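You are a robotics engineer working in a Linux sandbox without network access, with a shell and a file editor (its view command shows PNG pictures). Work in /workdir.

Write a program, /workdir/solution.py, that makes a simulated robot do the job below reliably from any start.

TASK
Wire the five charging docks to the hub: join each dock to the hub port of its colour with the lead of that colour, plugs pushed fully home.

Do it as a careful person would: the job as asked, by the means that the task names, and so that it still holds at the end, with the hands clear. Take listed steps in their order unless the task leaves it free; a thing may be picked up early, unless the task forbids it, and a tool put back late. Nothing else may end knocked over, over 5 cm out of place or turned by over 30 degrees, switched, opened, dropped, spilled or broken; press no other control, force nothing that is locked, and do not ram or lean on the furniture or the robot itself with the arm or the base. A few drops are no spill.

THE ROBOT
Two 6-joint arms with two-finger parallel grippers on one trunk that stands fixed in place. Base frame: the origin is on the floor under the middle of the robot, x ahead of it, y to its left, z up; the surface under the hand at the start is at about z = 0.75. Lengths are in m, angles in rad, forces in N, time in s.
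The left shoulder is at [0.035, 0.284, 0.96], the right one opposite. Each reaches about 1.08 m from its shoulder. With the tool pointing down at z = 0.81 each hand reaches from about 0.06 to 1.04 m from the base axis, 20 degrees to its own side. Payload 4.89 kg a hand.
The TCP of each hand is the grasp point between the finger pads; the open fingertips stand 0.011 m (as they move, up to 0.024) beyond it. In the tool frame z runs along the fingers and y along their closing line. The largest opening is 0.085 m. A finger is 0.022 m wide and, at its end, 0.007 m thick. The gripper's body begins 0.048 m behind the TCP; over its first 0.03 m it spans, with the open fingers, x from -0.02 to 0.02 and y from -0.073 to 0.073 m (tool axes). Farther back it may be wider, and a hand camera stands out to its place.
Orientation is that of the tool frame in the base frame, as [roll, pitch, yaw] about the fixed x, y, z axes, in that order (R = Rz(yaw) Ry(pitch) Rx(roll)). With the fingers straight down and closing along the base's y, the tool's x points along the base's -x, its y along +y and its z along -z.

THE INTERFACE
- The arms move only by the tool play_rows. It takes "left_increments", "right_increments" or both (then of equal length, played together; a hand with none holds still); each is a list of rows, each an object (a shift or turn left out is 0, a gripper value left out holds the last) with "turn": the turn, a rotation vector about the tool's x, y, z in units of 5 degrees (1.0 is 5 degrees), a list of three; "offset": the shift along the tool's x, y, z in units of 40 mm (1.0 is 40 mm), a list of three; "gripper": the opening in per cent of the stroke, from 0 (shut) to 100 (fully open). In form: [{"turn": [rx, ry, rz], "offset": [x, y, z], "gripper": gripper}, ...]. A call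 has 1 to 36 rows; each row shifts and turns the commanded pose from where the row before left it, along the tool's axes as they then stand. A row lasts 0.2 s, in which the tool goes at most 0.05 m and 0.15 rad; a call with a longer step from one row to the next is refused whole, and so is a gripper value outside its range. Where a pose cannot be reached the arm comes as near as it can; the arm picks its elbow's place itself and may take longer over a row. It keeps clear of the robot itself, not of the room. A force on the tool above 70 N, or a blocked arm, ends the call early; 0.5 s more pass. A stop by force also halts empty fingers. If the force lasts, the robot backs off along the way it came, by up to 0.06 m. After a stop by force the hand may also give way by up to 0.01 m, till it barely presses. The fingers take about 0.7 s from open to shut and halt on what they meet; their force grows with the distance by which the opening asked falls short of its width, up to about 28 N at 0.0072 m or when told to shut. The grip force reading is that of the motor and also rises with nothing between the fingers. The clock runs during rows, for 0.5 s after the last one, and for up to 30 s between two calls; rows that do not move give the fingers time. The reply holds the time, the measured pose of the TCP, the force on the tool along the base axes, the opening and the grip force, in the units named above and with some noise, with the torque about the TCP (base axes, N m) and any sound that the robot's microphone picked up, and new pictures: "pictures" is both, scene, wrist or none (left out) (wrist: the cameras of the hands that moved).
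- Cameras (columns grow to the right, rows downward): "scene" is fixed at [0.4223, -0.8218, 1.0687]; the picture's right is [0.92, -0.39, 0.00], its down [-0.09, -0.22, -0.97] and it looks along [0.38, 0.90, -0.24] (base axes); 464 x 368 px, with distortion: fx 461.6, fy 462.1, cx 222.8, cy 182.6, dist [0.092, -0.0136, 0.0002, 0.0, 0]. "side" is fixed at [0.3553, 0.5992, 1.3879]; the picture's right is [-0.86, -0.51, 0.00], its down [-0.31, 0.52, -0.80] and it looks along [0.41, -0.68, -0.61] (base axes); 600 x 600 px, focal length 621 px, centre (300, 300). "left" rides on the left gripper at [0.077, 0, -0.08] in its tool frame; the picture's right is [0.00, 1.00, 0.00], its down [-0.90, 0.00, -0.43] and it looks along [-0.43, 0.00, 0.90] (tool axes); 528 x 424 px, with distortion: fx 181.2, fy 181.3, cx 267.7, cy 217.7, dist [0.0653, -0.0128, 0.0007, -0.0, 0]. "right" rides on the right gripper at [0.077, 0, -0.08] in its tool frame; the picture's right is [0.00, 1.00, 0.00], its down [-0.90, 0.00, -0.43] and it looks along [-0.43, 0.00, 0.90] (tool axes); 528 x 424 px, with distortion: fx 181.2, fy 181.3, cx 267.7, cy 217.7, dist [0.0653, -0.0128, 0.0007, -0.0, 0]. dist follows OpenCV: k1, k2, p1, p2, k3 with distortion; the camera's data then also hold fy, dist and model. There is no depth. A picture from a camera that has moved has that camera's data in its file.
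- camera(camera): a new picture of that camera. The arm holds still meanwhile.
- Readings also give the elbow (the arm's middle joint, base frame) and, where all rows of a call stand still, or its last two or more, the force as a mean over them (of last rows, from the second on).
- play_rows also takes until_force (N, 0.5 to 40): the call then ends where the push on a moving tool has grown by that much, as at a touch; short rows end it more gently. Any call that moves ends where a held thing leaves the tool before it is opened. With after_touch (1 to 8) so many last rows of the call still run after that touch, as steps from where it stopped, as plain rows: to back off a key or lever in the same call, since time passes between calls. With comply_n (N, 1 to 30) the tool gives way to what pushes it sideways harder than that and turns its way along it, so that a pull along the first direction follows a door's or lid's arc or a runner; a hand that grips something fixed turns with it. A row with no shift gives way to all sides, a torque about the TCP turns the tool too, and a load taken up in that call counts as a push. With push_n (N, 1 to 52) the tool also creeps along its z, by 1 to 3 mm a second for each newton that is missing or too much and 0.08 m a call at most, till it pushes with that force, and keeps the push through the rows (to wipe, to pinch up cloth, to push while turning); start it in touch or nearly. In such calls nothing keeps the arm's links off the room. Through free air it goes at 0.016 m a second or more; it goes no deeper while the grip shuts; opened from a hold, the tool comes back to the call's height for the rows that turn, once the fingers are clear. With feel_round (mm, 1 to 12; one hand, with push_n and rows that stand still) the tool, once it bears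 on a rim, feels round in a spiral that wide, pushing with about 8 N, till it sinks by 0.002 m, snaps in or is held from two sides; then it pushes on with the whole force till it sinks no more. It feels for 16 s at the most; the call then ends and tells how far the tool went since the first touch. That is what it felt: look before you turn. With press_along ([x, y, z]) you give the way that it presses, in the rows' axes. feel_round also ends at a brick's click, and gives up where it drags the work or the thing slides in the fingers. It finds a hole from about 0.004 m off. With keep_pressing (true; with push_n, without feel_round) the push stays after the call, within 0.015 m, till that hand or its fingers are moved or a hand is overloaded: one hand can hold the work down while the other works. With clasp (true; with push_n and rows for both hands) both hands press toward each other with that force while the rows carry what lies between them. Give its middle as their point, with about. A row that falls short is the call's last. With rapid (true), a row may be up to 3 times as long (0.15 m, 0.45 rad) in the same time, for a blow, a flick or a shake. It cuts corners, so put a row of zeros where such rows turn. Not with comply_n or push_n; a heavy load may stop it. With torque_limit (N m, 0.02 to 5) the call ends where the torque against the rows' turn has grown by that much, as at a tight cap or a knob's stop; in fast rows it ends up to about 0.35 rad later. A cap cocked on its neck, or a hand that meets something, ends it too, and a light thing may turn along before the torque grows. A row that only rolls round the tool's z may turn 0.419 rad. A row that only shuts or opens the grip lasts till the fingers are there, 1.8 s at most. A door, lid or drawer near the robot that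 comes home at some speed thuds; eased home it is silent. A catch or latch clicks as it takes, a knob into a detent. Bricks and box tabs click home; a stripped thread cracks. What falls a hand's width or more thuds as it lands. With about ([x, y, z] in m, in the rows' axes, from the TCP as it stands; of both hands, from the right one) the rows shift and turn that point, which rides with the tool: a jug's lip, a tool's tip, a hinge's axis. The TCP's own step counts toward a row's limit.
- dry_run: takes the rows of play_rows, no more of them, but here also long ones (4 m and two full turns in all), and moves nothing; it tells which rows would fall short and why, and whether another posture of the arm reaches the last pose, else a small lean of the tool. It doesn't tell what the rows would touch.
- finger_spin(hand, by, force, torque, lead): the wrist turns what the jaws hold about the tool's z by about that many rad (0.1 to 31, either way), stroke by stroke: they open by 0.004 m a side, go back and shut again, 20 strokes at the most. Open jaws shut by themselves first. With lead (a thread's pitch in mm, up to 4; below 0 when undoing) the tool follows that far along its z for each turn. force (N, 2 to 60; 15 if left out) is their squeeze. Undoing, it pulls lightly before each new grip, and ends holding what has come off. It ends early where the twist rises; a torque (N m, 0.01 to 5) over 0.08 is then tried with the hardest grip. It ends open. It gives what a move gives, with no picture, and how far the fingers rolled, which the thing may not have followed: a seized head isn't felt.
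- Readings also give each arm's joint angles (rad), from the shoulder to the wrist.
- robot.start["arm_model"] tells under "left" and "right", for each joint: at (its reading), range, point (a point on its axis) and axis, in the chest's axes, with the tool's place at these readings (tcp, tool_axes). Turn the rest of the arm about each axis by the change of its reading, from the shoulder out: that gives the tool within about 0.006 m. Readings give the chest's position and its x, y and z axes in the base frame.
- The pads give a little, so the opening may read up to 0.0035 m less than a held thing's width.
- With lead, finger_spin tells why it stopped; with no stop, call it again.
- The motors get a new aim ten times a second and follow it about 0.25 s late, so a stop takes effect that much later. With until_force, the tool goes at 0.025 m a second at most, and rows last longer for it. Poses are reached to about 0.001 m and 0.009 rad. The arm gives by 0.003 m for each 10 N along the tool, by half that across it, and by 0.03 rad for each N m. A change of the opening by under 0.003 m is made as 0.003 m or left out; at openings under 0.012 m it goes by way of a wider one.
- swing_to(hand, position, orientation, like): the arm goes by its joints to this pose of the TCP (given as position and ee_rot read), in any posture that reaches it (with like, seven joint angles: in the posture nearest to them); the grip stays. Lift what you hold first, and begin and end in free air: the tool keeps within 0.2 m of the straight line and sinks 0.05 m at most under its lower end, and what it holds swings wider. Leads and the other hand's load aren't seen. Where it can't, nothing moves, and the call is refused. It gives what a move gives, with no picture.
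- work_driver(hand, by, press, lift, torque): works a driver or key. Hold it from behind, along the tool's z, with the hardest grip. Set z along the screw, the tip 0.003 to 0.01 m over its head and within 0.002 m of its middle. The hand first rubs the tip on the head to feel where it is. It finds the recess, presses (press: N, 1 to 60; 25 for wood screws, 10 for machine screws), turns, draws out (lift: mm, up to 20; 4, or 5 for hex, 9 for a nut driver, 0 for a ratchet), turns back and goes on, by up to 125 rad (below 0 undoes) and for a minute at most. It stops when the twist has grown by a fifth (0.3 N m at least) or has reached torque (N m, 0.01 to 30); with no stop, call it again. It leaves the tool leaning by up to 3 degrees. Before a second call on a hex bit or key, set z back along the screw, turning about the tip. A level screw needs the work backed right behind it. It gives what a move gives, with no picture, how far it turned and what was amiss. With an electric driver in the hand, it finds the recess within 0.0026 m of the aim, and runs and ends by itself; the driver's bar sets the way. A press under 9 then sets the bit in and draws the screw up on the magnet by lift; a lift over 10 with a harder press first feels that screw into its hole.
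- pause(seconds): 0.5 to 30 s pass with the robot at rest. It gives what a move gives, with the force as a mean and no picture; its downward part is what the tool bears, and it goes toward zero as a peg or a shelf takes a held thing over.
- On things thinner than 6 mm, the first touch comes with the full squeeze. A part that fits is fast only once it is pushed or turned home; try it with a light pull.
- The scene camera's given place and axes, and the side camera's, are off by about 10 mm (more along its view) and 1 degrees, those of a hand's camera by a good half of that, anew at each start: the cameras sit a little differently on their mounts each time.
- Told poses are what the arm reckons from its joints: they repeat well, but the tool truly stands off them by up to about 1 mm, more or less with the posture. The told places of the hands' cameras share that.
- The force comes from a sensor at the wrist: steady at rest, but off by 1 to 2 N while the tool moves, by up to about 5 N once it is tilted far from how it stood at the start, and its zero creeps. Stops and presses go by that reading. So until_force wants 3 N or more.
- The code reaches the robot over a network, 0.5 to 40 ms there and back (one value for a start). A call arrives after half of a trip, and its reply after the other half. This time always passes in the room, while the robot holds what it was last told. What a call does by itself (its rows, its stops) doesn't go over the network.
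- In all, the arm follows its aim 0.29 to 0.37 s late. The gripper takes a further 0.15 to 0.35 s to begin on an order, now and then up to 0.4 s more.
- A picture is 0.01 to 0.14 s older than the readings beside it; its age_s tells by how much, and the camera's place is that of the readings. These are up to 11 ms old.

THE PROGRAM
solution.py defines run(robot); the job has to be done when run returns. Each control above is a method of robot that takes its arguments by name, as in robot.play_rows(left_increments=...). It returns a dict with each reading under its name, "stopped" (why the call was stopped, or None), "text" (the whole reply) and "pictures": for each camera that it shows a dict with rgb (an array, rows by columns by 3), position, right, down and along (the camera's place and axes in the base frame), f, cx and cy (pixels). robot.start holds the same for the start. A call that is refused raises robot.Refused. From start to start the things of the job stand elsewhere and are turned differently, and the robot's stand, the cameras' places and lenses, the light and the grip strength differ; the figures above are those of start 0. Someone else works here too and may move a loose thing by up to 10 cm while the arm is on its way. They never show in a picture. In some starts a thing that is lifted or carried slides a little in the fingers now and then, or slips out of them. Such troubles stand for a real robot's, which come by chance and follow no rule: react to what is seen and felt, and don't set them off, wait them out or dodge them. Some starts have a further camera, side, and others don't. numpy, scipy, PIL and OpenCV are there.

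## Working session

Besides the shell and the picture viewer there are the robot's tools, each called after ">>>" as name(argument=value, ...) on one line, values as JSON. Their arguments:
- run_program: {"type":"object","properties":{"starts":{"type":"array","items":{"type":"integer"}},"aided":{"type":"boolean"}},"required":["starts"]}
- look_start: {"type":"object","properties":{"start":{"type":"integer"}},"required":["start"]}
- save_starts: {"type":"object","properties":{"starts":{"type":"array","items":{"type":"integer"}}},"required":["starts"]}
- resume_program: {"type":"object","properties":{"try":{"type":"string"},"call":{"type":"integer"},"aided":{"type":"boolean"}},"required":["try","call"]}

Start 0 reads:
clock: 0.0
left_position: [0.6102, 0.1809, 1.1171]
left_ee_rot: [3.141, 0.0, -3.142]
left_ft_force: [0.0, 0.0, 0.0]
left_moment: [0.0, 0.0, 0.0]
left_gripper_width: 0.0851
left_grip_force: 0.0
left_joint angles: [0.185, 0.222, 0.0, 1.389, 1.609, 1.571, 0.185]
left_elbow: [0.1502, 0.3961, 1.375]
right_position: [0.6154, -0.3616, 1.0569]
right_ee_rot: [-3.136, 0.0, 3.141]
right_ft_force: [0.0, 0.0, 0.0]
right_moment: [0.0, 0.0, 0.0]
right_gripper_width: 0.0851
right_grip_force: 0.1
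right_joint angles: [-0.136, 0.14, 0.0, 1.642, 1.782, 1.576, -0.136]
right_elbow: [0.119, -0.4209, 1.3809]
chest position: [-0.0, 0.0, 0.96]
chest axes: [[1.0, 0.0, 0.0], [0.0, 1.0, 0.0], [0.0, 0.0, 1.0]]
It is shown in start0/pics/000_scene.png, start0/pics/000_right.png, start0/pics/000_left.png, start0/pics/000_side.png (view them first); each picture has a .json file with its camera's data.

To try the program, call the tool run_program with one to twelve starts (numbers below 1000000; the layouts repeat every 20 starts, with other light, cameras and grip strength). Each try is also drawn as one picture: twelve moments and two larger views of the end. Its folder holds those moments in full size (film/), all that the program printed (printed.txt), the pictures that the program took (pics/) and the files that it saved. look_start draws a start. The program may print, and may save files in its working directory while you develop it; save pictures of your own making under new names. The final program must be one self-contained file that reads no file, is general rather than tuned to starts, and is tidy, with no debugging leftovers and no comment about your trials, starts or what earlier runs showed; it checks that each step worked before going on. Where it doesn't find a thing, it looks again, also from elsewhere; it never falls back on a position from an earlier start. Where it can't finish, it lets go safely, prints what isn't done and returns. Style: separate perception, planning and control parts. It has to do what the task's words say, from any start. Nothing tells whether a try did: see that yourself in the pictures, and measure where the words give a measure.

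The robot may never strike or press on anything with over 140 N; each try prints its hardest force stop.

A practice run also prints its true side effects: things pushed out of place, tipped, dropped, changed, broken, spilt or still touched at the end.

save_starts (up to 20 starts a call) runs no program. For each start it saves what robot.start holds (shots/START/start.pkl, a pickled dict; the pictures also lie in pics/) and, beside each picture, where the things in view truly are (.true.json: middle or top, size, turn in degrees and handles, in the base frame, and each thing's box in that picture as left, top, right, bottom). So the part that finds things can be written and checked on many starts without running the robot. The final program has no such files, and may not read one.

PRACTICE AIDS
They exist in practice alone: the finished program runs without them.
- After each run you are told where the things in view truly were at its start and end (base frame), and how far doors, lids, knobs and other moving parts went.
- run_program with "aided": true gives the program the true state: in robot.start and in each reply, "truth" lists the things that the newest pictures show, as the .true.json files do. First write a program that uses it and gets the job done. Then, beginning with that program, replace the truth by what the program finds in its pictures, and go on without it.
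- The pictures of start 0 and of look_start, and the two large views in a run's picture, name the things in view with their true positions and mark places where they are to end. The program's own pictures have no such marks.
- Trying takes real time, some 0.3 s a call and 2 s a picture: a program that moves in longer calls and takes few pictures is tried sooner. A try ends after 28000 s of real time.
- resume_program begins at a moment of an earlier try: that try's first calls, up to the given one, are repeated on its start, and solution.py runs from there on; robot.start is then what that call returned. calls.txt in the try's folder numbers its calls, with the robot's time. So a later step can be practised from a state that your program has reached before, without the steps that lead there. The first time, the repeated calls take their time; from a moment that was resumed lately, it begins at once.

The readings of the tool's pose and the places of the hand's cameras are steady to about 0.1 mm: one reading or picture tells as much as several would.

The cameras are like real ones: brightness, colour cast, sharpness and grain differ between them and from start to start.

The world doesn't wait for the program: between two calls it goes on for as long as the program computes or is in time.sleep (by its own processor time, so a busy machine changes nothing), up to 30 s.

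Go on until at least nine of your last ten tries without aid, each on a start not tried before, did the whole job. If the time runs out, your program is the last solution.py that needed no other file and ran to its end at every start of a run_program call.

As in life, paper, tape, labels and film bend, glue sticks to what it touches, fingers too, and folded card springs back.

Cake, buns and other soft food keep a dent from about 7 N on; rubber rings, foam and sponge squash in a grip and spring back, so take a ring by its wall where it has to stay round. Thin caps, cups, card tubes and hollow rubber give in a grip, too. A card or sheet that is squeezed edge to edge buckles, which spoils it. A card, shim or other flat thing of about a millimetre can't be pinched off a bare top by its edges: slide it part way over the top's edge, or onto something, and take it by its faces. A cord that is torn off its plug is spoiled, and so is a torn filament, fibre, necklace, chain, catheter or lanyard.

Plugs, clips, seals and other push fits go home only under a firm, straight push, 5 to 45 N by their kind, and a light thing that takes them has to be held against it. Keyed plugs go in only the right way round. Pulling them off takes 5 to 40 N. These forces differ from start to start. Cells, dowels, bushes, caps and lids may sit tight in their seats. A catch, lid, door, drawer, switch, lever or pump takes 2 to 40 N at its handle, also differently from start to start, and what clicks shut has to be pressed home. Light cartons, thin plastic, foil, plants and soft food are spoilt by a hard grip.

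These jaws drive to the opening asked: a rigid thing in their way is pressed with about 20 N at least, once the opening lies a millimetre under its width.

```bash
cd /workdir; ls -laR . | head -50; for f in start0/pics/*.json; do echo $f; cat $f; echo; done; nproc; free -g; python3 -c "import cv2, scipy, numpy, sys; print(cv2.__version__, scipy.__version__, numpy.__version__, sys.version)"; pip list 2>/dev/null
```

```text
.:
total 16
drwxr-xr-x  4 agent agent 4096 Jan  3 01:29 .
drwxr-xr-x 22 root  root  4096 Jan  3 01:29 ..
drwxr-xr-x  2 agent agent 4096 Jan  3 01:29 pics
drwxr-xr-x  3 agent agent 4096 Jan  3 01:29 start0

./pics:
total 8
drwxr-xr-x 2 agent agent 4096 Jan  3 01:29 .
drwxr-xr-x 4 agent agent 4096 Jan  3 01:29 ..

./start0:
total 12
drwxr-xr-x 3 agent agent 4096 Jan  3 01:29 .
drwxr-xr-x 4 agent agent 4096 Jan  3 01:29 ..
drwxr-xr-x 2 agent agent 4096 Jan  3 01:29 pics

./start0/pics:
total 1348
drwxr-xr-x 2 agent agent   4096 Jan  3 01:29 .
drwxr-xr-x 3 agent agent   4096 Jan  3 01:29 ..
-rw-r--r-- 1 agent agent    272 Jan  1  1970 000_left.json
-rw-r--r-- 1 agent agent 301337 Jan  1  1970 000_left.png
-rw-r--r-- 1 agent agent    274 Jan  1  1970 000_right.json
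-rw-r--r-- 1 agent agent 295566 Jan  1  1970 000_right.png
-rw-r--r-- 1 agent agent    271 Jan  1  1970 000_scene.json
-rw-r--r-- 1 agent agent 247457 Jan  1  1970 000_scene.png
-rw-r--r-- 1 agent agent    198 Jan  1  1970 000_side.json
-rw-r--r-- 1 agent agent 503091 Jan  1  1970 000_side.png
start0/pics/000_left.json
{"position": [0.5334, 0.1806, 1.1963], "right": [0.0006, 1.0, -0.0008], "down": [0.9024, -0.0002, 0.4308], "along": [0.4308, -0.001, -0.9024], "f": 181.2, "cx": 267.7, "cy": 217.7, "fy": 181.3, "dist": [0.0653, -0.0128, 0.0007, -0.0, 0], "model": "radial", "age_s": 0.027}
start0/pics/000_right.json
{"position": [0.5383, -0.3604, 1.1381], "right": [-0.0002, 1.0, -0.0055], "down": [0.9021, 0.0025, 0.4314], "along": [0.4314, -0.0049, -0.9021], "f": 181.2, "cx": 267.7, "cy": 217.7, "fy": 181.3, "dist": [0.0653, -0.0128, 0.0007, -0.0, 0], "model": "radial", "age_s": 0.037}
start0/pics/000_scene.json
{"position": [0.4223, -0.8218, 1.0687], "right": [0.922, -0.3872, 0.0], "down": [-0.0931, -0.2217, -0.9707], "along": [0.3758, 0.895, -0.2404], "f": 461.6, "cx": 222.8, "cy": 182.6, "fy": 462.1, "dist": [0.092, -0.0136, 0.0002, 0.0, 0], "model": "radial", "age_s": 0.093}
start0/pics/000_side.json
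{"position": [0.3553, 0.5992, 1.3879], "right": [-0.8601, -0.5101, 0.0], "down": [-0.3088, 0.5207, -0.7959], "along": [0.406, -0.6846, -0.6054], "f": 620.9, "cx": 300.0, "cy": 300.0, "age_s": 0.098}
2
               total        used        free      shared  buff/cache   available
Mem:               3           0           3           0           0           3
Swap:              0           0           0
4.12.0 1.16.1 2.3.5 3.13.15 (main, Aug  5 2026, 12:25:43) [GCC 15.3.0]
```

View /workdir/start0/pics/000_scene.png

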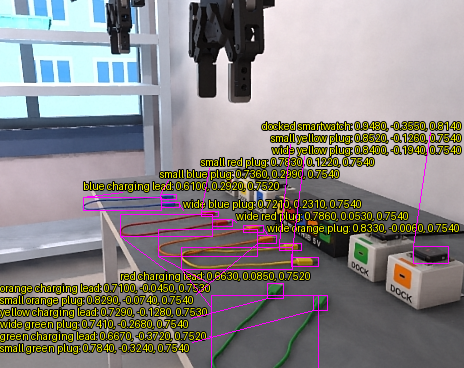

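View /workdir/start0/pics/000_right.png

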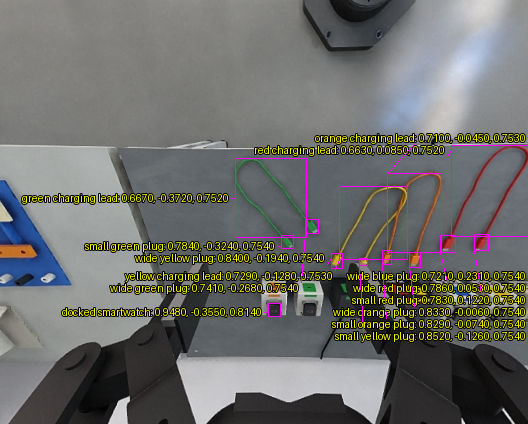

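View /workdir/start0/pics/000_left.png

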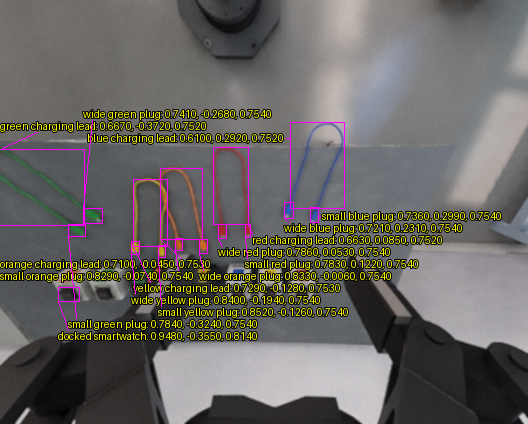

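View /workdir/start0/pics/000_side.png

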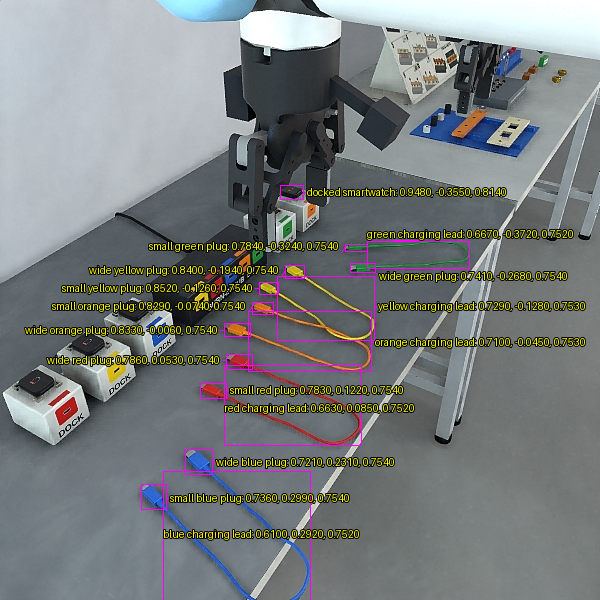

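>>> save_starts(starts=[0,1,2,3,4,5,6,7,8,9,10,11,12,13,14,15,16,17,18,19])

```text
shots/0: start.pkl, pics/000_scene.true.json, pics/000_right.true.json, pics/000_left.true.json, pics/000_side.true.json
shots/1: start.pkl, pics/000_scene.true.json, pics/000_right.true.json, pics/000_left.true.json, pics/000_side.true.json
shots/2: start.pkl, pics/000_scene.true.json, pics/000_right.true.json, pics/000_left.true.json, pics/000_side.true.json
shots/3: start.pkl, pics/000_scene.true.json, pics/000_right.true.json, pics/000_left.true.json, pics/000_side.true.json
shots/4: start.pkl, pics/000_scene.true.json, pics/000_right.true.json, pics/000_left.true.json, pics/000_side.true.json
shots/5: start.pkl, pics/000_scene.true.json, pics/000_right.true.json, pics/000_left.true.json, pics/000_side.true.json
shots/6: start.pkl, pics/000_scene.true.json, pics/000_right.true.json, pics/000_left.true.json, pics/000_side.true.json
shots/7: start.pkl, pics/000_scene.true.json, pics/000_right.true.json, pics/000_left.true.json, pics/000_side.true.json
shots/8: start.pkl, pics/000_scene.true.json, pics/000_right.true.json, pics/000_left.true.json, pics/000_side.true.json
shots/9: start.pkl, pics/000_scene.true.json, pics/000_right.true.json, pics/000_left.true.json, pics/000_side.true.json
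shots/10: start.pkl, pics/000_scene.true.json, pics/000_right.true.json, pics/000_left.true.json, pics/000_side.true.json
shots/11: start.pkl, pics/000_scene.true.json, pics/000_right.true.json, pics/000_left.true.json, pics/000_side.true.json
shots/12: start.pkl, pics/000_scene.true.json, pics/000_right.true.json, pics/000_left.true.json, pics/000_side.true.json
shots/13: start.pkl, pics/000_scene.true.json, pics/000_right.true.json, pics/000_left.true.json, pics/000_side.true.json
shots/14: start.pkl, pics/000_scene.true.json, pics/000_right.true.json, pics/000_left.true.json, pics/000_side.true.json
shots/15: start.pkl, pics/000_scene.true.json, pics/000_right.true.json, pics/000_left.true.json, pics/000_side.true.json
shots/16: start.pkl, pics/000_scene.true.json, pics/000_right.true.json, pics/000_left.true.json, pics/000_side.true.json
shots/17: start.pkl, pics/000_scene.true.json, pics/000_right.true.json, pics/000_left.true.json, pics/000_side.true.json
shots/18: start.pkl, pics/000_scene.true.json, pics/000_right.true.json, pics/000_left.true.json, pics/000_side.true.json
shots/19: start.pkl, pics/000_scene.true.json, pics/000_right.true.json, pics/000_left.true.json, pics/000_side.true.json
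```

```bash
cd /workdir; ls -R shots/0 shots/1; cat shots/0/pics/000_side.true.json; echo; python3 -c "
import pickle, numpy as np
d=pickle.load(open('shots/0/start.pkl','rb'))
for k,v in d.items():
    if k=='pictures':
        for c,p in v.items(): print(c,{a:(b.shape if hasattr(b,'shape') else b) for a,b in p.items()})
    else: print(k,repr(v))
"
```

```text
shots/0:
pics
start.pkl

shots/0/pics:
000_left.json
000_left.png
000_left.true.json
000_right.json
000_right.png
000_right.true.json
000_scene.json
000_scene.png
000_scene.true.json
000_side.json
000_side.png
000_side.true.json

shots/1:
pics
start.pkl

shots/1/pics:
000_left.json
000_left.png
000_left.true.json
000_right.json
000_right.png
000_right.true.json
000_scene.json
000_scene.png
000_scene.true.json
000_side.json
000_side.png
000_side.true.json
{"time_s": 0.0, "things": [{"name": "blue charging lead", "centre": [0.61, 0.292, 0.752], "corners": [[0.546, 0.335, 0.751], [0.531, 0.28, 0.75], [0.702, 0.235, 0.754], [0.718, 0.303, 0.754]], "top_z": 0.754, "box": [163, 471, 310, 600]}, {"name": "wide blue plug", "centre": [0.721, 0.231, 0.754], "size": [0.016, 0.008, 0.044], "yaw": -103.0, "tilt": 90, "foot_top_z": [0.75, 0.758], "box": [185, 449, 212, 474]}, {"name": "small blue plug", "centre": [0.736, 0.299, 0.754], "size": [0.013, 0.008, 0.042], "yaw": -103.0, "tilt": 90, "foot_top_z": [0.75, 0.758], "box": [141, 484, 166, 509]}, {"name": "red charging lead", "centre": [0.663, 0.085, 0.752], "corners": [[0.764, 0.122, 0.754], [0.585, 0.11, 0.752], [0.58, 0.064, 0.752], [0.766, 0.052, 0.754]], "top_z": 0.754, "box": [224, 365, 361, 445]}, {"name": "wide red plug", "centre": [0.786, 0.053, 0.754], "size": [0.016, 0.008, 0.044], "yaw": -89.0, "tilt": 90, "foot_top_z": [0.75, 0.758], "box": [226, 354, 252, 369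]}, {"name": "small red plug", "centre": [0.783, 0.122, 0.754], "size": [0.013, 0.008, 0.042], "yaw": -89.0, "tilt": 90, "foot_top_z": [0.75, 0.758], "box": [200, 383, 226, 398]}, {"name": "orange charging lead", "centre": [0.71, -0.045, 0.753], "corners": [[0.813, -0.007, 0.754], [0.627, -0.027, 0.752], [0.636, -0.075, 0.752], [0.81, -0.074, 0.754]], "top_z": 0.756, "box": [248, 311, 371, 371]}, {"name": "wide orange plug", "centre": [0.833, -0.006, 0.754], "size": [0.016, 0.008, 0.044], "yaw": -86.0, "tilt": 90, "foot_top_z": [0.75, 0.758], "box": [224, 323, 250, 336]}, {"name": "small orange plug", "centre": [0.829, -0.074, 0.754], "size": [0.013, 0.008, 0.042], "yaw": -90.0, "tilt": 90, "foot_top_z": [0.75, 0.759], "box": [252, 302, 273, 314]}, {"name": "yellow charging lead", "centre": [0.729, -0.128, 0.753], "corners": [[0.661, -0.081, 0.756], [0.654, -0.134, 0.754], [0.821, -0.189, 0.754], [0.834, -0.123, 0.754]], "top_z": 0.756, "box": [277, 276, 374, 340]}, {"name": "wide yellow plug", "centre": [0.84, -0.194, 0.754], "size": [0.016, 0.008, 0.044], "yaw": -105.0, "tilt": 90, "foot_top_z": [0.75, 0.758], "box": [285, 265, 304, 278]}, {"name": "small yellow plug", "centre": [0.852, -0.126, 0.754], "size": [0.013, 0.008, 0.042], "yaw": -100.0, "tilt": 90, "foot_top_z": [0.75, 0.758], "box": [259, 282, 278, 294]}, {"name": "green charging lead", "centre": [0.667, -0.372, 0.752], "corners": [[0.725, -0.281, 0.754], [0.59, -0.4, 0.752], [0.624, -0.438, 0.752], [0.769, -0.335, 0.754]], "top_z": 0.754, "box": [367, 241, 469, 268]}, {"name": "wide green plug", "centre": [0.741, -0.268, 0.754], "size": [0.016, 0.008, 0.044], "yaw": -51.0, "tilt": 90, "foot_top_z": [0.75, 0.758], "box": [350, 263, 375, 272]}, {"name": "small green plug", "centre": [0.784, -0.324, 0.754], "size":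 [0.013, 0.008, 0.042], "yaw": -51.0, "tilt": 90, "foot_top_z": [0.75, 0.758], "box": [345, 244, 367, 251]}, {"name": "docked smartwatch", "centre": [0.948, -0.355, 0.814], "size": [0.033, 0.042, 0.011], "yaw": -90.0, "tilt": 0, "foot_top_z": [0.808, 0.819], "box": [280, 185, 303, 199]}]}
stopped None
text 'clock: 0.0\nleft_position: [0.6102, 0.1809, 1.1171]\nleft_ee_rot: [3.141, 0.0, -3.142]\nleft_ft_force: [0.0, 0.0, 0.0]\nleft_moment: [0.0, 0.0, 0.0]\nleft_gripper_width: 0.0851\nleft_grip_force: 0.0\nleft_joint angles: [0.185, 0.222, 0.0, 1.389, 1.609, 1.571, 0.185]\nleft_elbow: [0.1502, 0.3961, 1.375]\nright_position: [0.6154, -0.3616, 1.0569]\nright_ee_rot: [-3.136, 0.0, 3.141]\nright_ft_force: [0.0, 0.0, 0.0]\nright_moment: [0.0, 0.0, 0.0]\nright_gripper_width: 0.0851\nright_grip_force: 0.1\nright_joint angles: [-0.136, 0.14, 0.0, 1.642, 1.782, 1.576, -0.136]\nright_elbow: [0.119, -0.4209, 1.3809]\nchest position: [-0.0, 0.0, 0.96]\nchest axes: [[1.0, 0.0, 0.0], [0.0, 1.0, 0.0], [0.0, 0.0, 1.0]]'
clock 0.0
left_position [0.6102, 0.1809, 1.1171]
left_ee_rot [3.141, 0.0, -3.142]
left_ft_force [0.0, 0.0, 0.0]
left_moment [0.0, 0.0, 0.0]
left_gripper_width 0.0851
left_grip_force 0.0
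left_joint angles [0.185, 0.222, 0.0, 1.389, 1.609, 1.571, 0.185]
left_elbow [0.1502, 0.3961, 1.375]
right_position [0.6154, -0.3616, 1.0569]
right_ee_rot [-3.136, 0.0, 3.141]
right_ft_force [0.0, 0.0, 0.0]
right_moment [0.0, 0.0, 0.0]
right_gripper_width 0.0851
right_grip_force 0.1
right_joint angles [-0.136, 0.14, 0.0, 1.642, 1.782, 1.576, -0.136]
right_elbow [0.119, -0.4209, 1.3809]
chest position [-0.0, 0.0, 0.96]
chest axes [[1.0, 0.0, 0.0], [0.0, 1.0, 0.0], [0.0, 0.0, 1.0]]
scene {'position': (3,), 'right': (3,), 'down': (3,), 'along': (3,), 'f': 461.6, 'cx': 222.8, 'cy': 182.6, 'fy': 462.1, 'dist': (5,), 'model': 'radial', 'age_s': 0.093, 'rgb': (368, 464, 3)}
right {'position': (3,), 'right': (3,), 'down': (3,), 'along': (3,), 'f': 181.2, 'cx': 267.7, 'cy': 217.7, 'fy': 181.3, 'dist': (5,), 'model': 'radial', 'age_s': 0.037, 'rgb': (424, 528, 3)}
left {'position': (3,), 'right': (3,), 'down': (3,), 'along': (3,), 'f': 181.2, 'cx': 267.7, 'cy': 217.7, 'fy': 181.3, 'dist': (5,), 'model': 'radial', 'age_s': 0.027, 'rgb': (424, 528, 3)}
side {'position': (3,), 'right': (3,), 'down': (3,), 'along': (3,), 'f': 620.9, 'cx': 300.0, 'cy': 300.0, 'age_s': 0.098, 'rgb': (600, 600, 3)}
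arm_model {'left': {'at': [0.18466, 0.22113, 0.0, 1.38876, 1.60937, 1.57045, 0.18431], 'range': [[-2.96706, 2.96706], [-1.65806, 1.95477], [0.0, 0.0], [0.03491, 2.86234], [-1.15192, 4.76475], [-2.96706, 2.96706], [-3.05433, 3.05433]], 'point': [[0.06, 0.42, 0.0], [0.0347, 0.2843, 0.0], [0.0347, 0.2843, 0.0], [0.1503, 0.396, 0.4147], [0.5354, 0.3241, 0.3993], [0.5121, 0.1993, 0.3993], [0.6103, 0.1809, 0.2993]], 'axis': [[0.0, 0.0, -1.0], [0.1835, 0.983, 0.0], [0.0, 0.0, 0.0], [0.1835, 0.983, 0.0], [-0.1835, -0.983, 0.0], [0.983, -0.1835, -0.0005], [0.0006, 0.0002, 1.0]], 'slides': [False, False, False, False, False, False, False], 'tcp': [0.6102, 0.1809, 0.1572], 'tool_axes': [[-1.0, 0.0003, 0.0006], [0.0003, 1.0, -0.0002], [-0.0006, -0.0002, -1.0]]}, 'right': {'at': [-0.13526, 0.1391, 0.0, 1.64183, 1.78146, 1.57586, -0.13596], 'range': [[-2.96706, 2.96706], [-1.65806, 1.95477], [0.0, 0.0], [0.03491, 2.86234], [-1.15192, 4.76475], [-2.96706, 2.96706], [-3.05433, 3.05433]], 'point': [[0.06, -0.42, 0.0], [0.0786, -0.2833, 0.0], [0.0786, -0.2833, 0.0], [0.1194, -0.421, 0.4209], [0.4992, -0.4727, 0.3391], [0.5164, -0.3469, 0.3391], [0.6155, -0.3609, 0.2392]], 'axis': [[0.0, 0.0, 1.0], [0.1349, 0.9909, 0.0], [0.0, 0.0, 0.0], [0.1349, 0.9909, 0.0], [-0.1349, -0.9909, 0.0], [-0.9909, 0.1349, -0.0006], [-0.0001, -0.0051, -1.0]], 'slides': [False, False, False, False, False, False, False], 'tcp': [0.6154, -0.3616, 0.0971], 'tool_axes': [[-1.0, -0.0006, 0.0001], [-0.0006, 1.0, -0.0051], [-0.0001, -0.0051, -1.0]]}}
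```

```bash
cd /workdir; mkdir -p v; cat > mont.py <<'E'
import cv2, numpy as np, sys
def mont(files, cols, scale=1.0):
    ims=[cv2.imread(f) if isinstance(f,str) else f for f in files]
    ims=[cv2.resize(i,None,fx=scale,fy=scale,interpolation=cv2.INTER_CUBIC) if scale!=1 else i for i in ims]
    h=max(i.shape[0] for i in ims); w=max(i.shape[1] for i in ims)
    rows=(len(ims)+cols-1)//cols
    out=np.zeros((rows*h,cols*w,3),np.uint8)
    for k,i in enumerate(ims):
        r,c=divmod(k,cols); out[r*h:r*h+i.shape[0],c*w:c*w+i.shape[1]]=i
    return out
E
python3 -c "
from mont import *
cv2.imwrite('v/side_a.png',mont(['shots/%d/pics/000_side.png'%i for i in range(6)],3))
cv2.imwrite('v/side0.png',mont(['shots/0/pics/000_side.png'],1,2.5))
"
python3 -c "
import json
for s in range(20):
    T={}
    for c in ['scene','left','right','side']:
        for t in json.load(open(f'shots/{s}/pics/000_{c}.true.json'))['things']: T[t['name']]=t
    print(s,len(T),[ (n,t['centre']) for n,t in T.items() if 'plug' not in n and 'lead' not in n])
"
```

```text
0 16 [('docked smartwatch', [0.948, -0.355, 0.814])]
1 15 []
2 16 [('docked smartwatch', [0.948, -0.265, 0.814])]
3 15 []
4 16 [('docked smartwatch', [0.948, 0.225, 0.814])]
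5 16 [('docked smartwatch', [0.948, -0.355, 0.814])]
6 16 [('docked smartwatch', [0.948, 0.275, 0.814])]
7 16 [('docked smartwatch', [0.948, -0.405, 0.814])]
8 15 []
9 16 [('docked smartwatch', [0.948, -0.265, 0.814])]
10 16 [('docked smartwatch', [0.948, -0.455, 0.814])]
11 16 [('docked smartwatch', [0.948, -0.365, 0.814])]
12 15 []
13 15 []
14 16 [('docked smartwatch', [0.948, -0.405, 0.814])]
15 15 []
16 15 []
17 15 []
18 16 [('docked smartwatch', [0.948, -0.315, 0.814])]
19 16 [('docked smartwatch', [0.948, 0.185, 0.814])]
```

View /workdir/v/side_a.png

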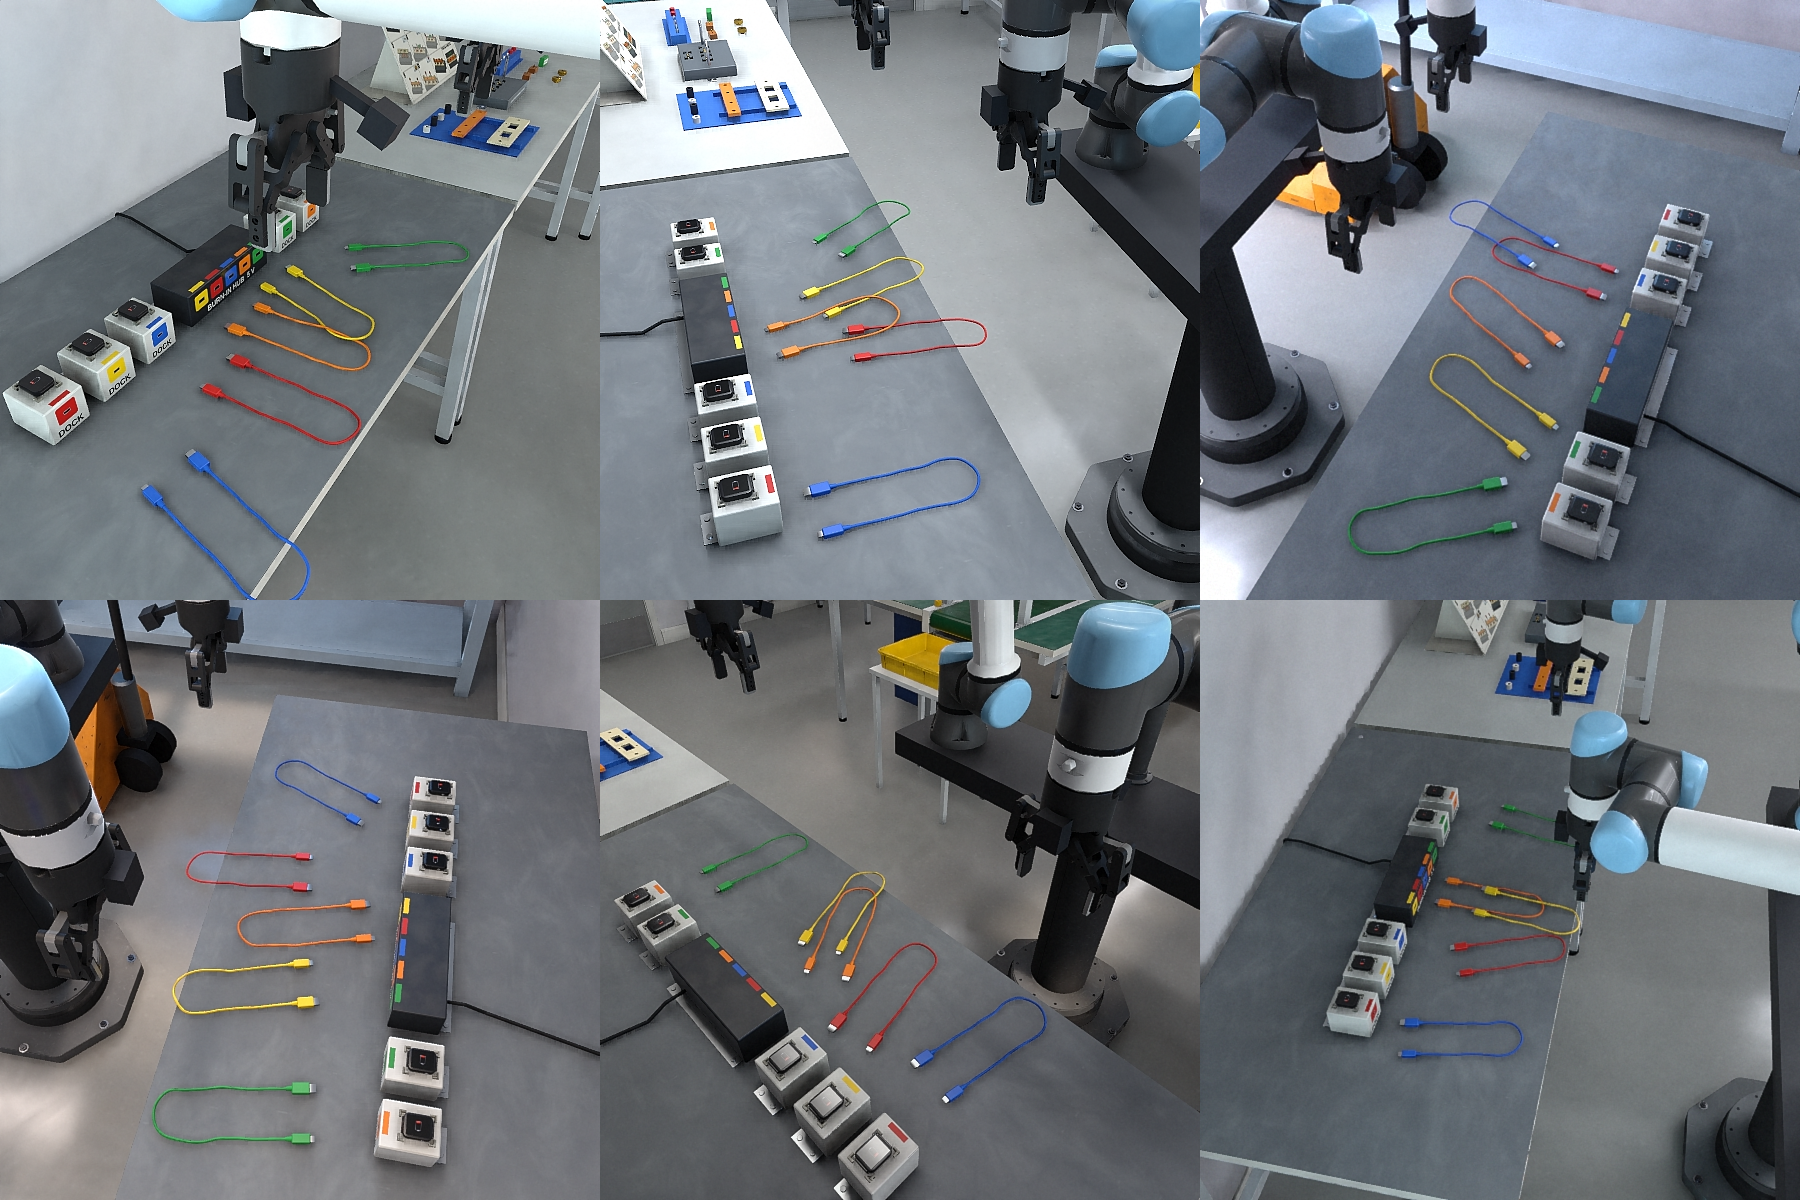

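View /workdir/v/side0.png

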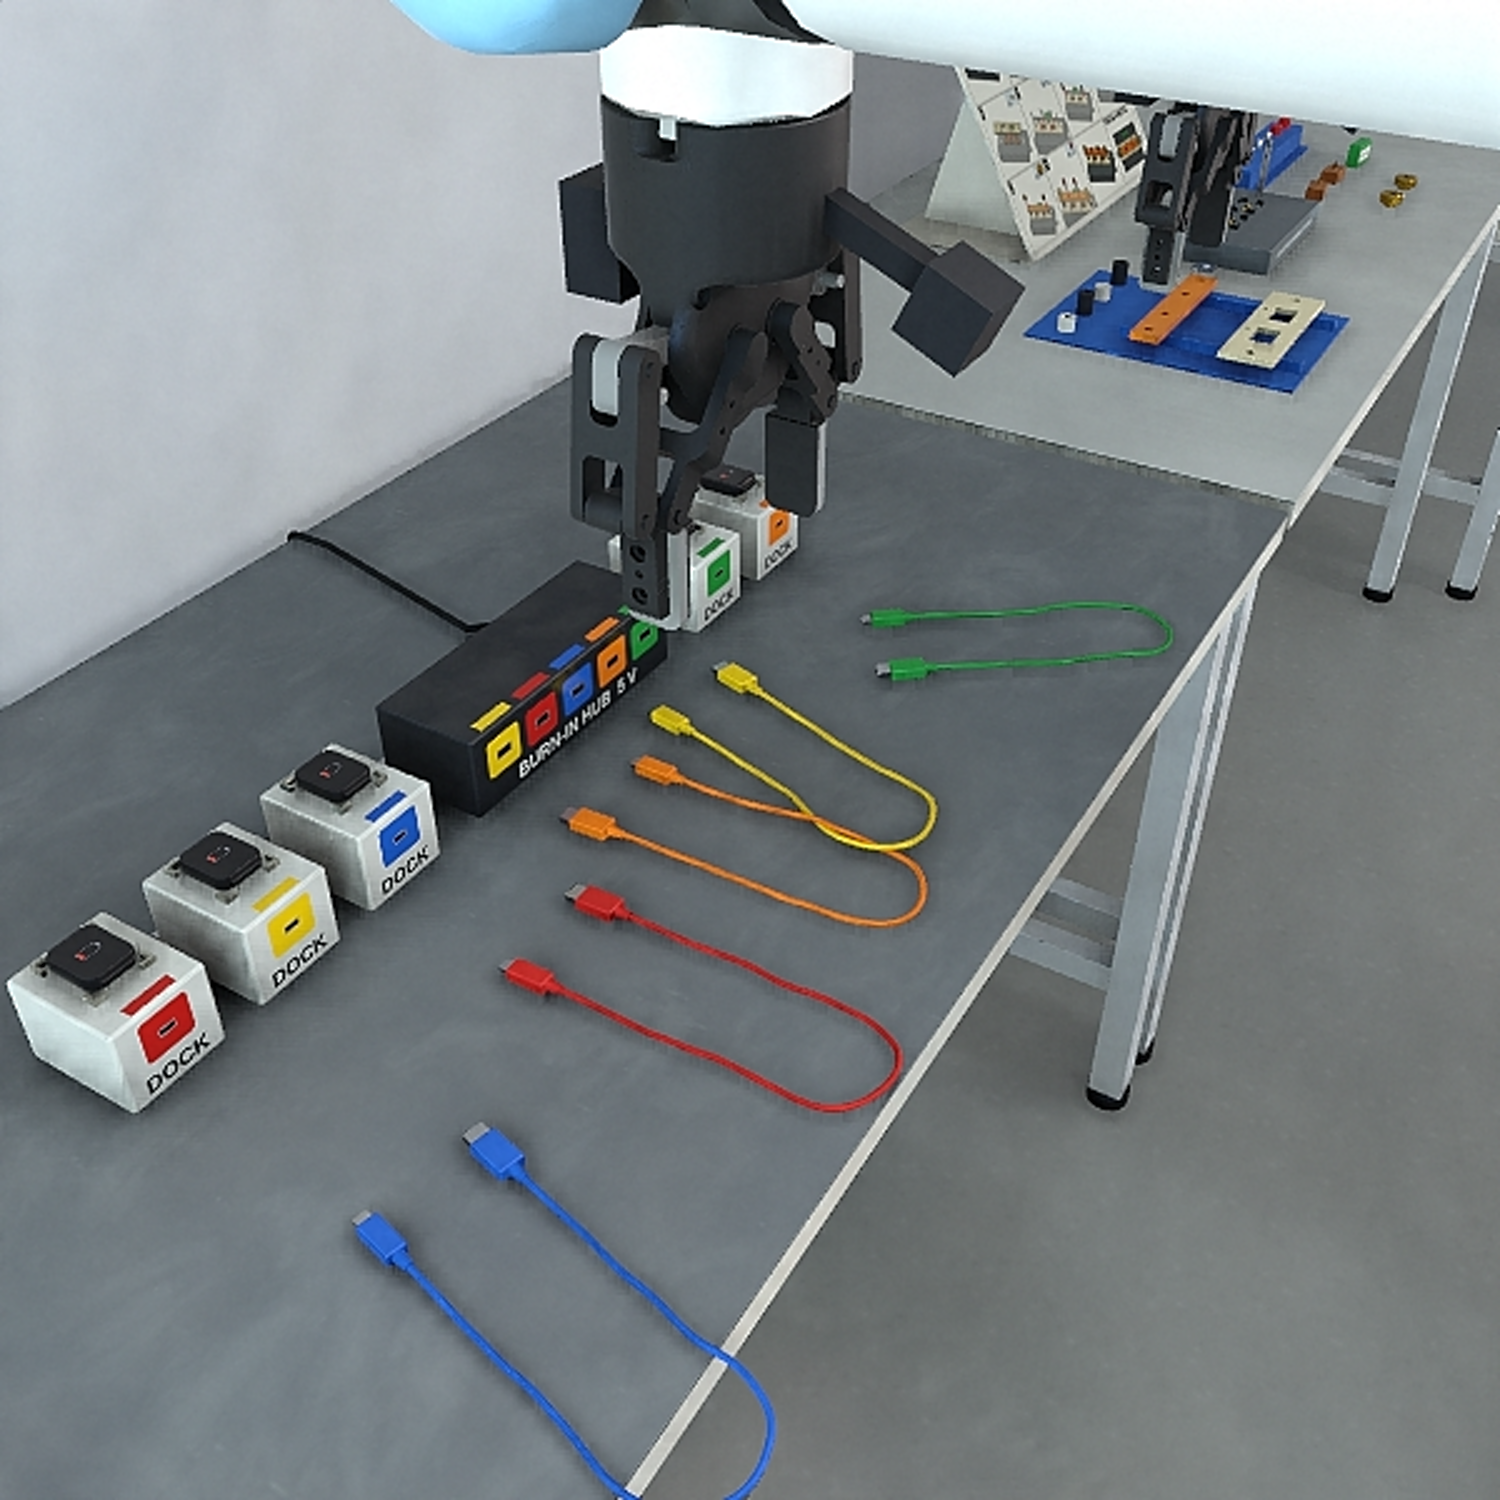

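```bash
cd /workdir; python3 -c "
from mont import *
cv2.imwrite('v/side_b.png',mont(['shots/%d/pics/000_side.png'%i for i in range(6,12)],3))
cv2.imwrite('v/side_c.png',mont(['shots/%d/pics/000_side.png'%i for i in range(12,20)],4,0.83))
"
python3 -c "
import json,pickle
for s in range(20):
    T={}
    for c in ['scene','left','right','side']:
        for t in json.load(open(f'shots/{s}/pics/000_{c}.true.json'))['things']: T[t['name']]=t
    d=pickle.load(open(f'shots/{s}/start.pkl','rb'))
    print(s,d['left_position'],d['right_position'],d['chest position'],[round(d['pictures'][h]['f']) for h in ['left','right']],d['pictures']['left']['rgb'].shape)
    print('   ',' '.join('%s%s(%.2f,%.2f,%.3f|%d,%d)'%(n.split()[0][0],n.split()[1][0].upper(),*t['centre'],t['yaw']+90,t['tilt']) for n,t in T.items() if 'plug' in n))
"
```

```text
0 [0.6102, 0.1809, 1.1171] [0.6154, -0.3616, 1.0569] [-0.0, 0.0, 0.96] [181, 181] (424, 528, 3)
    wB(0.72,0.23,0.754|-13,90) sB(0.74,0.30,0.754|-13,90) wR(0.79,0.05,0.754|1,90) sR(0.78,0.12,0.754|1,90) wO(0.83,-0.01,0.754|4,90) sO(0.83,-0.07,0.754|0,90) wY(0.84,-0.19,0.754|-15,90) sY(0.85,-0.13,0.754|-10,90) wG(0.74,-0.27,0.754|39,90) sG(0.78,-0.32,0.754|39,90)
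1 [0.5419, 0.1421, 1.1082] [0.6145, -0.3041, 1.1182] [0.0001, -0.0, 0.9601] [181, 181] (424, 528, 3)
    wB(0.84,0.26,0.754|1,90) sB(0.84,0.33,0.754|1,90) wR(0.71,-0.05,0.754|-6,90) sR(0.72,0.02,0.754|-6,90) wO(0.83,-0.03,0.754|9,90) sO(0.84,-0.10,0.754|9,90) wY(0.77,-0.17,0.754|20,90) sY(0.74,-0.11,0.754|20,90) wG(0.67,-0.28,0.754|35,90) sG(0.71,-0.34,0.754|35,90)
2 [0.5324, 0.1756, 1.0387] [0.6111, -0.2565, 1.103] [-0.0, 0.0001, 0.96] [181, 181] (424, 528, 3)
    wB(0.69,0.12,0.755|-20,88) sB(0.71,0.18,0.754|-19,90) wR(0.83,0.08,0.754|-4,90) sR(0.84,0.15,0.754|-4,90) wO(0.80,-0.04,0.754|-27,90) sO(0.77,-0.10,0.754|-27,90) wY(0.82,-0.26,0.754|-22,90) sY(0.84,-0.20,0.754|-22,90) wG(0.81,-0.33,0.754|34,90) sG(0.84,-0.39,0.754|34,90)
3 [0.5508, 0.1045, 1.0411] [0.5804, -0.4035, 1.1092] [-0.0001, -0.0001, 0.9599] [181, 181] (424, 528, 3)
    wB(0.80,0.12,0.754|-27,90) sB(0.83,0.18,0.754|-27,90) wR(0.72,-0.06,0.754|6,90) sR(0.71,0.01,0.754|6,90) wO(0.83,-0.08,0.754|15,90) sO(0.84,-0.14,0.754|15,90) wY(0.77,-0.28,0.754|15,90) sY(0.75,-0.21,0.754|15,90) wG(0.79,-0.41,0.754|10,90) sG(0.80,-0.48,0.754|10,90)
4 [0.6416, 0.2235, 1.0566] [0.6418, -0.4586, 1.1038] [0.0, 0.0001, 0.9598] [181, 181] (424, 528, 3)
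    wB(0.79,0.15,0.754|-8,90) sB(0.79,0.22,0.754|-8,90) wR(0.83,0.01,0.754|13,90) sR(0.82,0.08,0.754|13,90) wO(0.76,-0.05,0.754|32,90) sO(0.80,-0.11,0.754|32,90) wY(0.76,-0.16,0.754|25,90) sY(0.73,-0.10,0.754|28,90) wG(0.79,-0.39,0.754|-4,90) sG(0.79,-0.46,0.754|-4,90)
5 [0.5412, 0.1451, 1.088] [0.6696, -0.4163, 1.0609] [0.0, -0.0001, 0.96] [181, 181] (424, 528, 3)
    wB(0.83,0.26,0.754|12,90) sB(0.82,0.33,0.754|12,90) wR(0.79,0.06,0.754|23,90) sR(0.76,0.12,0.754|23,90) wO(0.85,-0.06,0.754|-1,90) sO(0.85,-0.13,0.754|-1,90) wY(0.76,-0.11,0.754|-7,90) sY(0.77,-0.04,0.754|-7,90) wG(0.79,-0.33,0.754|-11,90) sG(0.78,-0.40,0.754|-11,90)
6 [0.6062, 0.2611, 1.0344] [0.5157, -0.2201, 1.0254] [-0.0001, -0.0001, 0.9599] [181, 181] (424, 528, 3)
    wB(0.69,0.21,0.754|4,90) sB(0.68,0.28,0.754|4,90) wR(0.86,0.11,0.754|3,90) sR(0.85,0.18,0.754|3,90) wO(0.84,0.04,0.754|-3,90) sO(0.83,-0.03,0.754|-3,90) wY(0.82,-0.23,0.754|18,90) sY(0.79,-0.16,0.754|18,90) wG(0.72,-0.31,0.754|39,90) sG(0.77,-0.37,0.754|39,90)
7 [0.551, 0.1007, 1.0708] [0.6516, -0.4344, 1.0319] [0.0, 0.0001, 0.9599] [181, 181] (424, 528, 3)
    wB(0.76,0.18,0.754|-14,90) sB(0.77,0.24,0.754|-14,90) wR(0.76,0.02,0.754|-24,90) sR(0.79,0.09,0.754|-24,90) wO(0.77,-0.07,0.754|26,90) sO(0.78,-0.14,0.754|35,90) wY(0.85,-0.27,0.754|-7,90) sY(0.85,-0.20,0.754|6,90) wG(0.82,-0.31,0.754|-7,90) sG(0.81,-0.38,0.754|-7,90)
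8 [0.5231, 0.2014, 1.0672] [0.5482, -0.3186, 1.1014] [-0.0, -0.0001, 0.96] [181, 181] (424, 528, 3)
    wB(0.84,0.28,0.754|-17,90) sB(0.86,0.34,0.754|-17,90) wR(0.76,-0.04,0.754|-12,90) sR(0.77,0.03,0.754|-12,90) wO(0.83,-0.12,0.754|2,90) sO(0.83,-0.19,0.754|2,90) wY(0.81,-0.22,0.754|7,90) sY(0.80,-0.15,0.754|7,90) wG(0.79,-0.35,0.754|7,90) sG(0.80,-0.42,0.754|7,90)
9 [0.636, 0.2699, 1.0356] [0.6309, -0.2915, 1.0238] [0.0, -0.0001, 0.96] [181, 181] (424, 528, 3)
    wB(0.83,0.24,0.754|25,90) sB(0.80,0.30,0.754|25,90) wR(0.74,0.02,0.754|23,90) sR(0.71,0.09,0.754|23,90) wO(0.86,-0.04,0.754|-1,90) sO(0.86,-0.11,0.754|-1,90) wY(0.84,-0.25,0.754|30,90) sY(0.81,-0.19,0.754|27,90) wG(0.83,-0.32,0.755|-18,88) sG(0.80,-0.38,0.754|-23,90)
10 [0.5394, 0.1521, 1.1162] [0.6027, -0.436, 1.0551] [-0.0, 0.0001, 0.96] [181, 181] (424, 528, 3)
    wB(0.86,0.13,0.754|21,90) sB(0.83,0.19,0.754|21,90) wR(0.78,-0.06,0.754|-14,90) sR(0.80,0.01,0.754|-14,90) wO(0.81,-0.15,0.754|-20,90) sO(0.78,-0.22,0.754|-20,90) wY(0.83,-0.32,0.754|-20,90) sY(0.85,-0.26,0.754|-20,90) wG(0.76,-0.40,0.754|-13,90) sG(0.75,-0.47,0.754|-13,90)
11 [0.5529, 0.0905, 1.0841] [0.6777, -0.3886, 1.0346] [-0.0, 0.0, 0.9601] [181, 181] (424, 528, 3)
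    wB(0.80,0.12,0.754|10,90) sB(0.78,0.18,0.754|10,90) wR(0.81,-0.06,0.754|-2,90) sR(0.81,0.01,0.754|-2,90) wO(0.84,-0.11,0.754|16,90) sO(0.86,-0.17,0.754|16,90) wY(0.81,-0.23,0.754|13,90) sY(0.80,-0.16,0.754|13,90) wG(0.81,-0.45,0.754|-36,90) sG(0.77,-0.50,0.754|-36,90)
12 [0.5546, 0.0817, 1.1097] [0.5822, -0.4004, 1.1111] [-0.0, -0.0001, 0.9601] [181, 181] (424, 528, 3)
    wB(0.74,0.14,0.754|-37,90) sB(0.78,0.20,0.754|-37,90) wR(0.85,0.04,0.754|27,90) sR(0.82,0.10,0.754|27,90) wO(0.80,-0.11,0.754|-21,90) sO(0.78,-0.17,0.754|-21,90) wY(0.86,-0.36,0.754|1,90) sY(0.86,-0.29,0.754|1,90) wG(0.72,-0.40,0.754|-21,90) sG(0.69,-0.46,0.754|-21,90)
13 [0.5301, 0.1812, 1.0681] [0.5396, -0.2867, 1.0671] [0.0002, -0.0, 0.9598] [181, 181] (424, 528, 3)
    wB(0.75,0.18,0.754|-25,90) sB(0.78,0.24,0.754|-25,90) wR(0.87,0.14,0.754|20,90) sR(0.84,0.21,0.754|20,90) wO(0.84,0.08,0.754|15,90) sO(0.84,0.02,0.754|6,90) wY(0.79,-0.12,0.754|-18,90) sY(0.80,-0.06,0.754|-12,90) wG(0.75,-0.29,0.754|12,90) sG(0.76,-0.36,0.754|12,90)
14 [0.6159, 0.218, 1.0826] [0.6487, -0.4188, 1.0309] [-0.0002, -0.0001, 0.9601] [181, 181] (424, 528, 3)
    wB(0.73,0.17,0.754|-2,90) sB(0.73,0.24,0.754|-2,90) wR(0.82,-0.09,0.754|-7,90) sR(0.83,-0.02,0.754|-7,90) wO(0.82,-0.06,0.754|0,90) sO(0.82,-0.12,0.754|0,90) wY(0.79,-0.24,0.754|21,90) sY(0.77,-0.17,0.754|21,90) wG(0.75,-0.36,0.754|17,90) sG(0.77,-0.43,0.754|17,90)
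15 [0.5498, 0.1083, 1.0374] [0.5495, -0.3351, 1.0592] [0.0002, 0.0, 0.9602] [181, 181] (424, 528, 3)
    wB(0.80,0.19,0.754|14,90) sB(0.78,0.26,0.754|14,90) wR(0.83,0.06,0.754|31,90) sR(0.79,0.12,0.754|31,90) wO(0.81,-0.03,0.754|14,90) sO(0.82,-0.10,0.754|14,90) wY(0.77,-0.17,0.754|14,90) sY(0.74,-0.10,0.754|13,90) wG(0.84,-0.23,0.754|-8,90) sG(0.83,-0.30,0.754|-8,90)
16 [0.529, 0.1846, 1.0623] [0.4782, -0.2914, 1.1144] [0.0002, 0.0001, 0.96] [181, 181] (424, 528, 3)
    wB(0.69,0.12,0.754|-23,90) sB(0.71,0.19,0.754|-28,90) wR(0.78,0.12,0.754|-21,90) sR(0.81,0.18,0.754|-21,90) wO(0.83,0.06,0.754|-11,90) sO(0.81,-0.01,0.754|-11,90) wY(0.74,-0.19,0.754|-14,90) sY(0.76,-0.12,0.754|-14,90) wG(0.76,-0.27,0.754|1,90) sG(0.76,-0.34,0.754|1,90)
17 [0.5429, 0.1385, 1.0894] [0.5396, -0.2739, 1.0423] [-0.0001, -0.0001, 0.9601] [181, 181] (424, 528, 3)
    wB(0.83,0.30,0.754|-27,90) sB(0.86,0.36,0.754|-27,90) wR(0.78,0.09,0.754|-5,90) sR(0.79,0.15,0.754|-5,90) wO(0.79,-0.04,0.754|22,90) sO(0.82,-0.10,0.754|22,90) wY(0.74,-0.18,0.754|-14,90) sY(0.75,-0.12,0.754|-14,90) wG(0.77,-0.26,0.754|17,90) sG(0.78,-0.33,0.754|17,90)
18 [0.5494, 0.1114, 1.0423] [0.6669, -0.3273, 1.0278] [0.0001, 0.0001, 0.96] [181, 181] (424, 528, 3)
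    wB(0.79,0.19,0.754|-8,90) sB(0.80,0.26,0.754|-8,90) wR(0.75,0.03,0.754|-40,90) sR(0.79,0.08,0.754|-40,90) wO(0.83,0.02,0.754|-4,90) sO(0.83,-0.05,0.754|-4,90) wY(0.78,-0.28,0.754|-29,90) sY(0.81,-0.22,0.754|-29,90) wG(0.79,-0.40,0.754|-17,90) sG(0.77,-0.47,0.754|-17,90)
19 [0.653, 0.1701, 1.0216] [0.5699, -0.2352, 1.0585] [0.0001, 0.0, 0.96] [181, 181] (424, 528, 3)
    wB(0.75,0.19,0.754|9,90) sB(0.74,0.26,0.754|9,90) wR(0.84,0.05,0.754|-6,90) sR(0.85,0.12,0.754|-6,90) wO(0.78,0.01,0.754|-14,90) sO(0.76,-0.06,0.754|-14,90) wY(0.80,-0.20,0.754|-21,90) sY(0.82,-0.14,0.754|-21,90) wG(0.78,-0.35,0.754|24,90) sG(0.81,-0.41,0.754|24,90)
```

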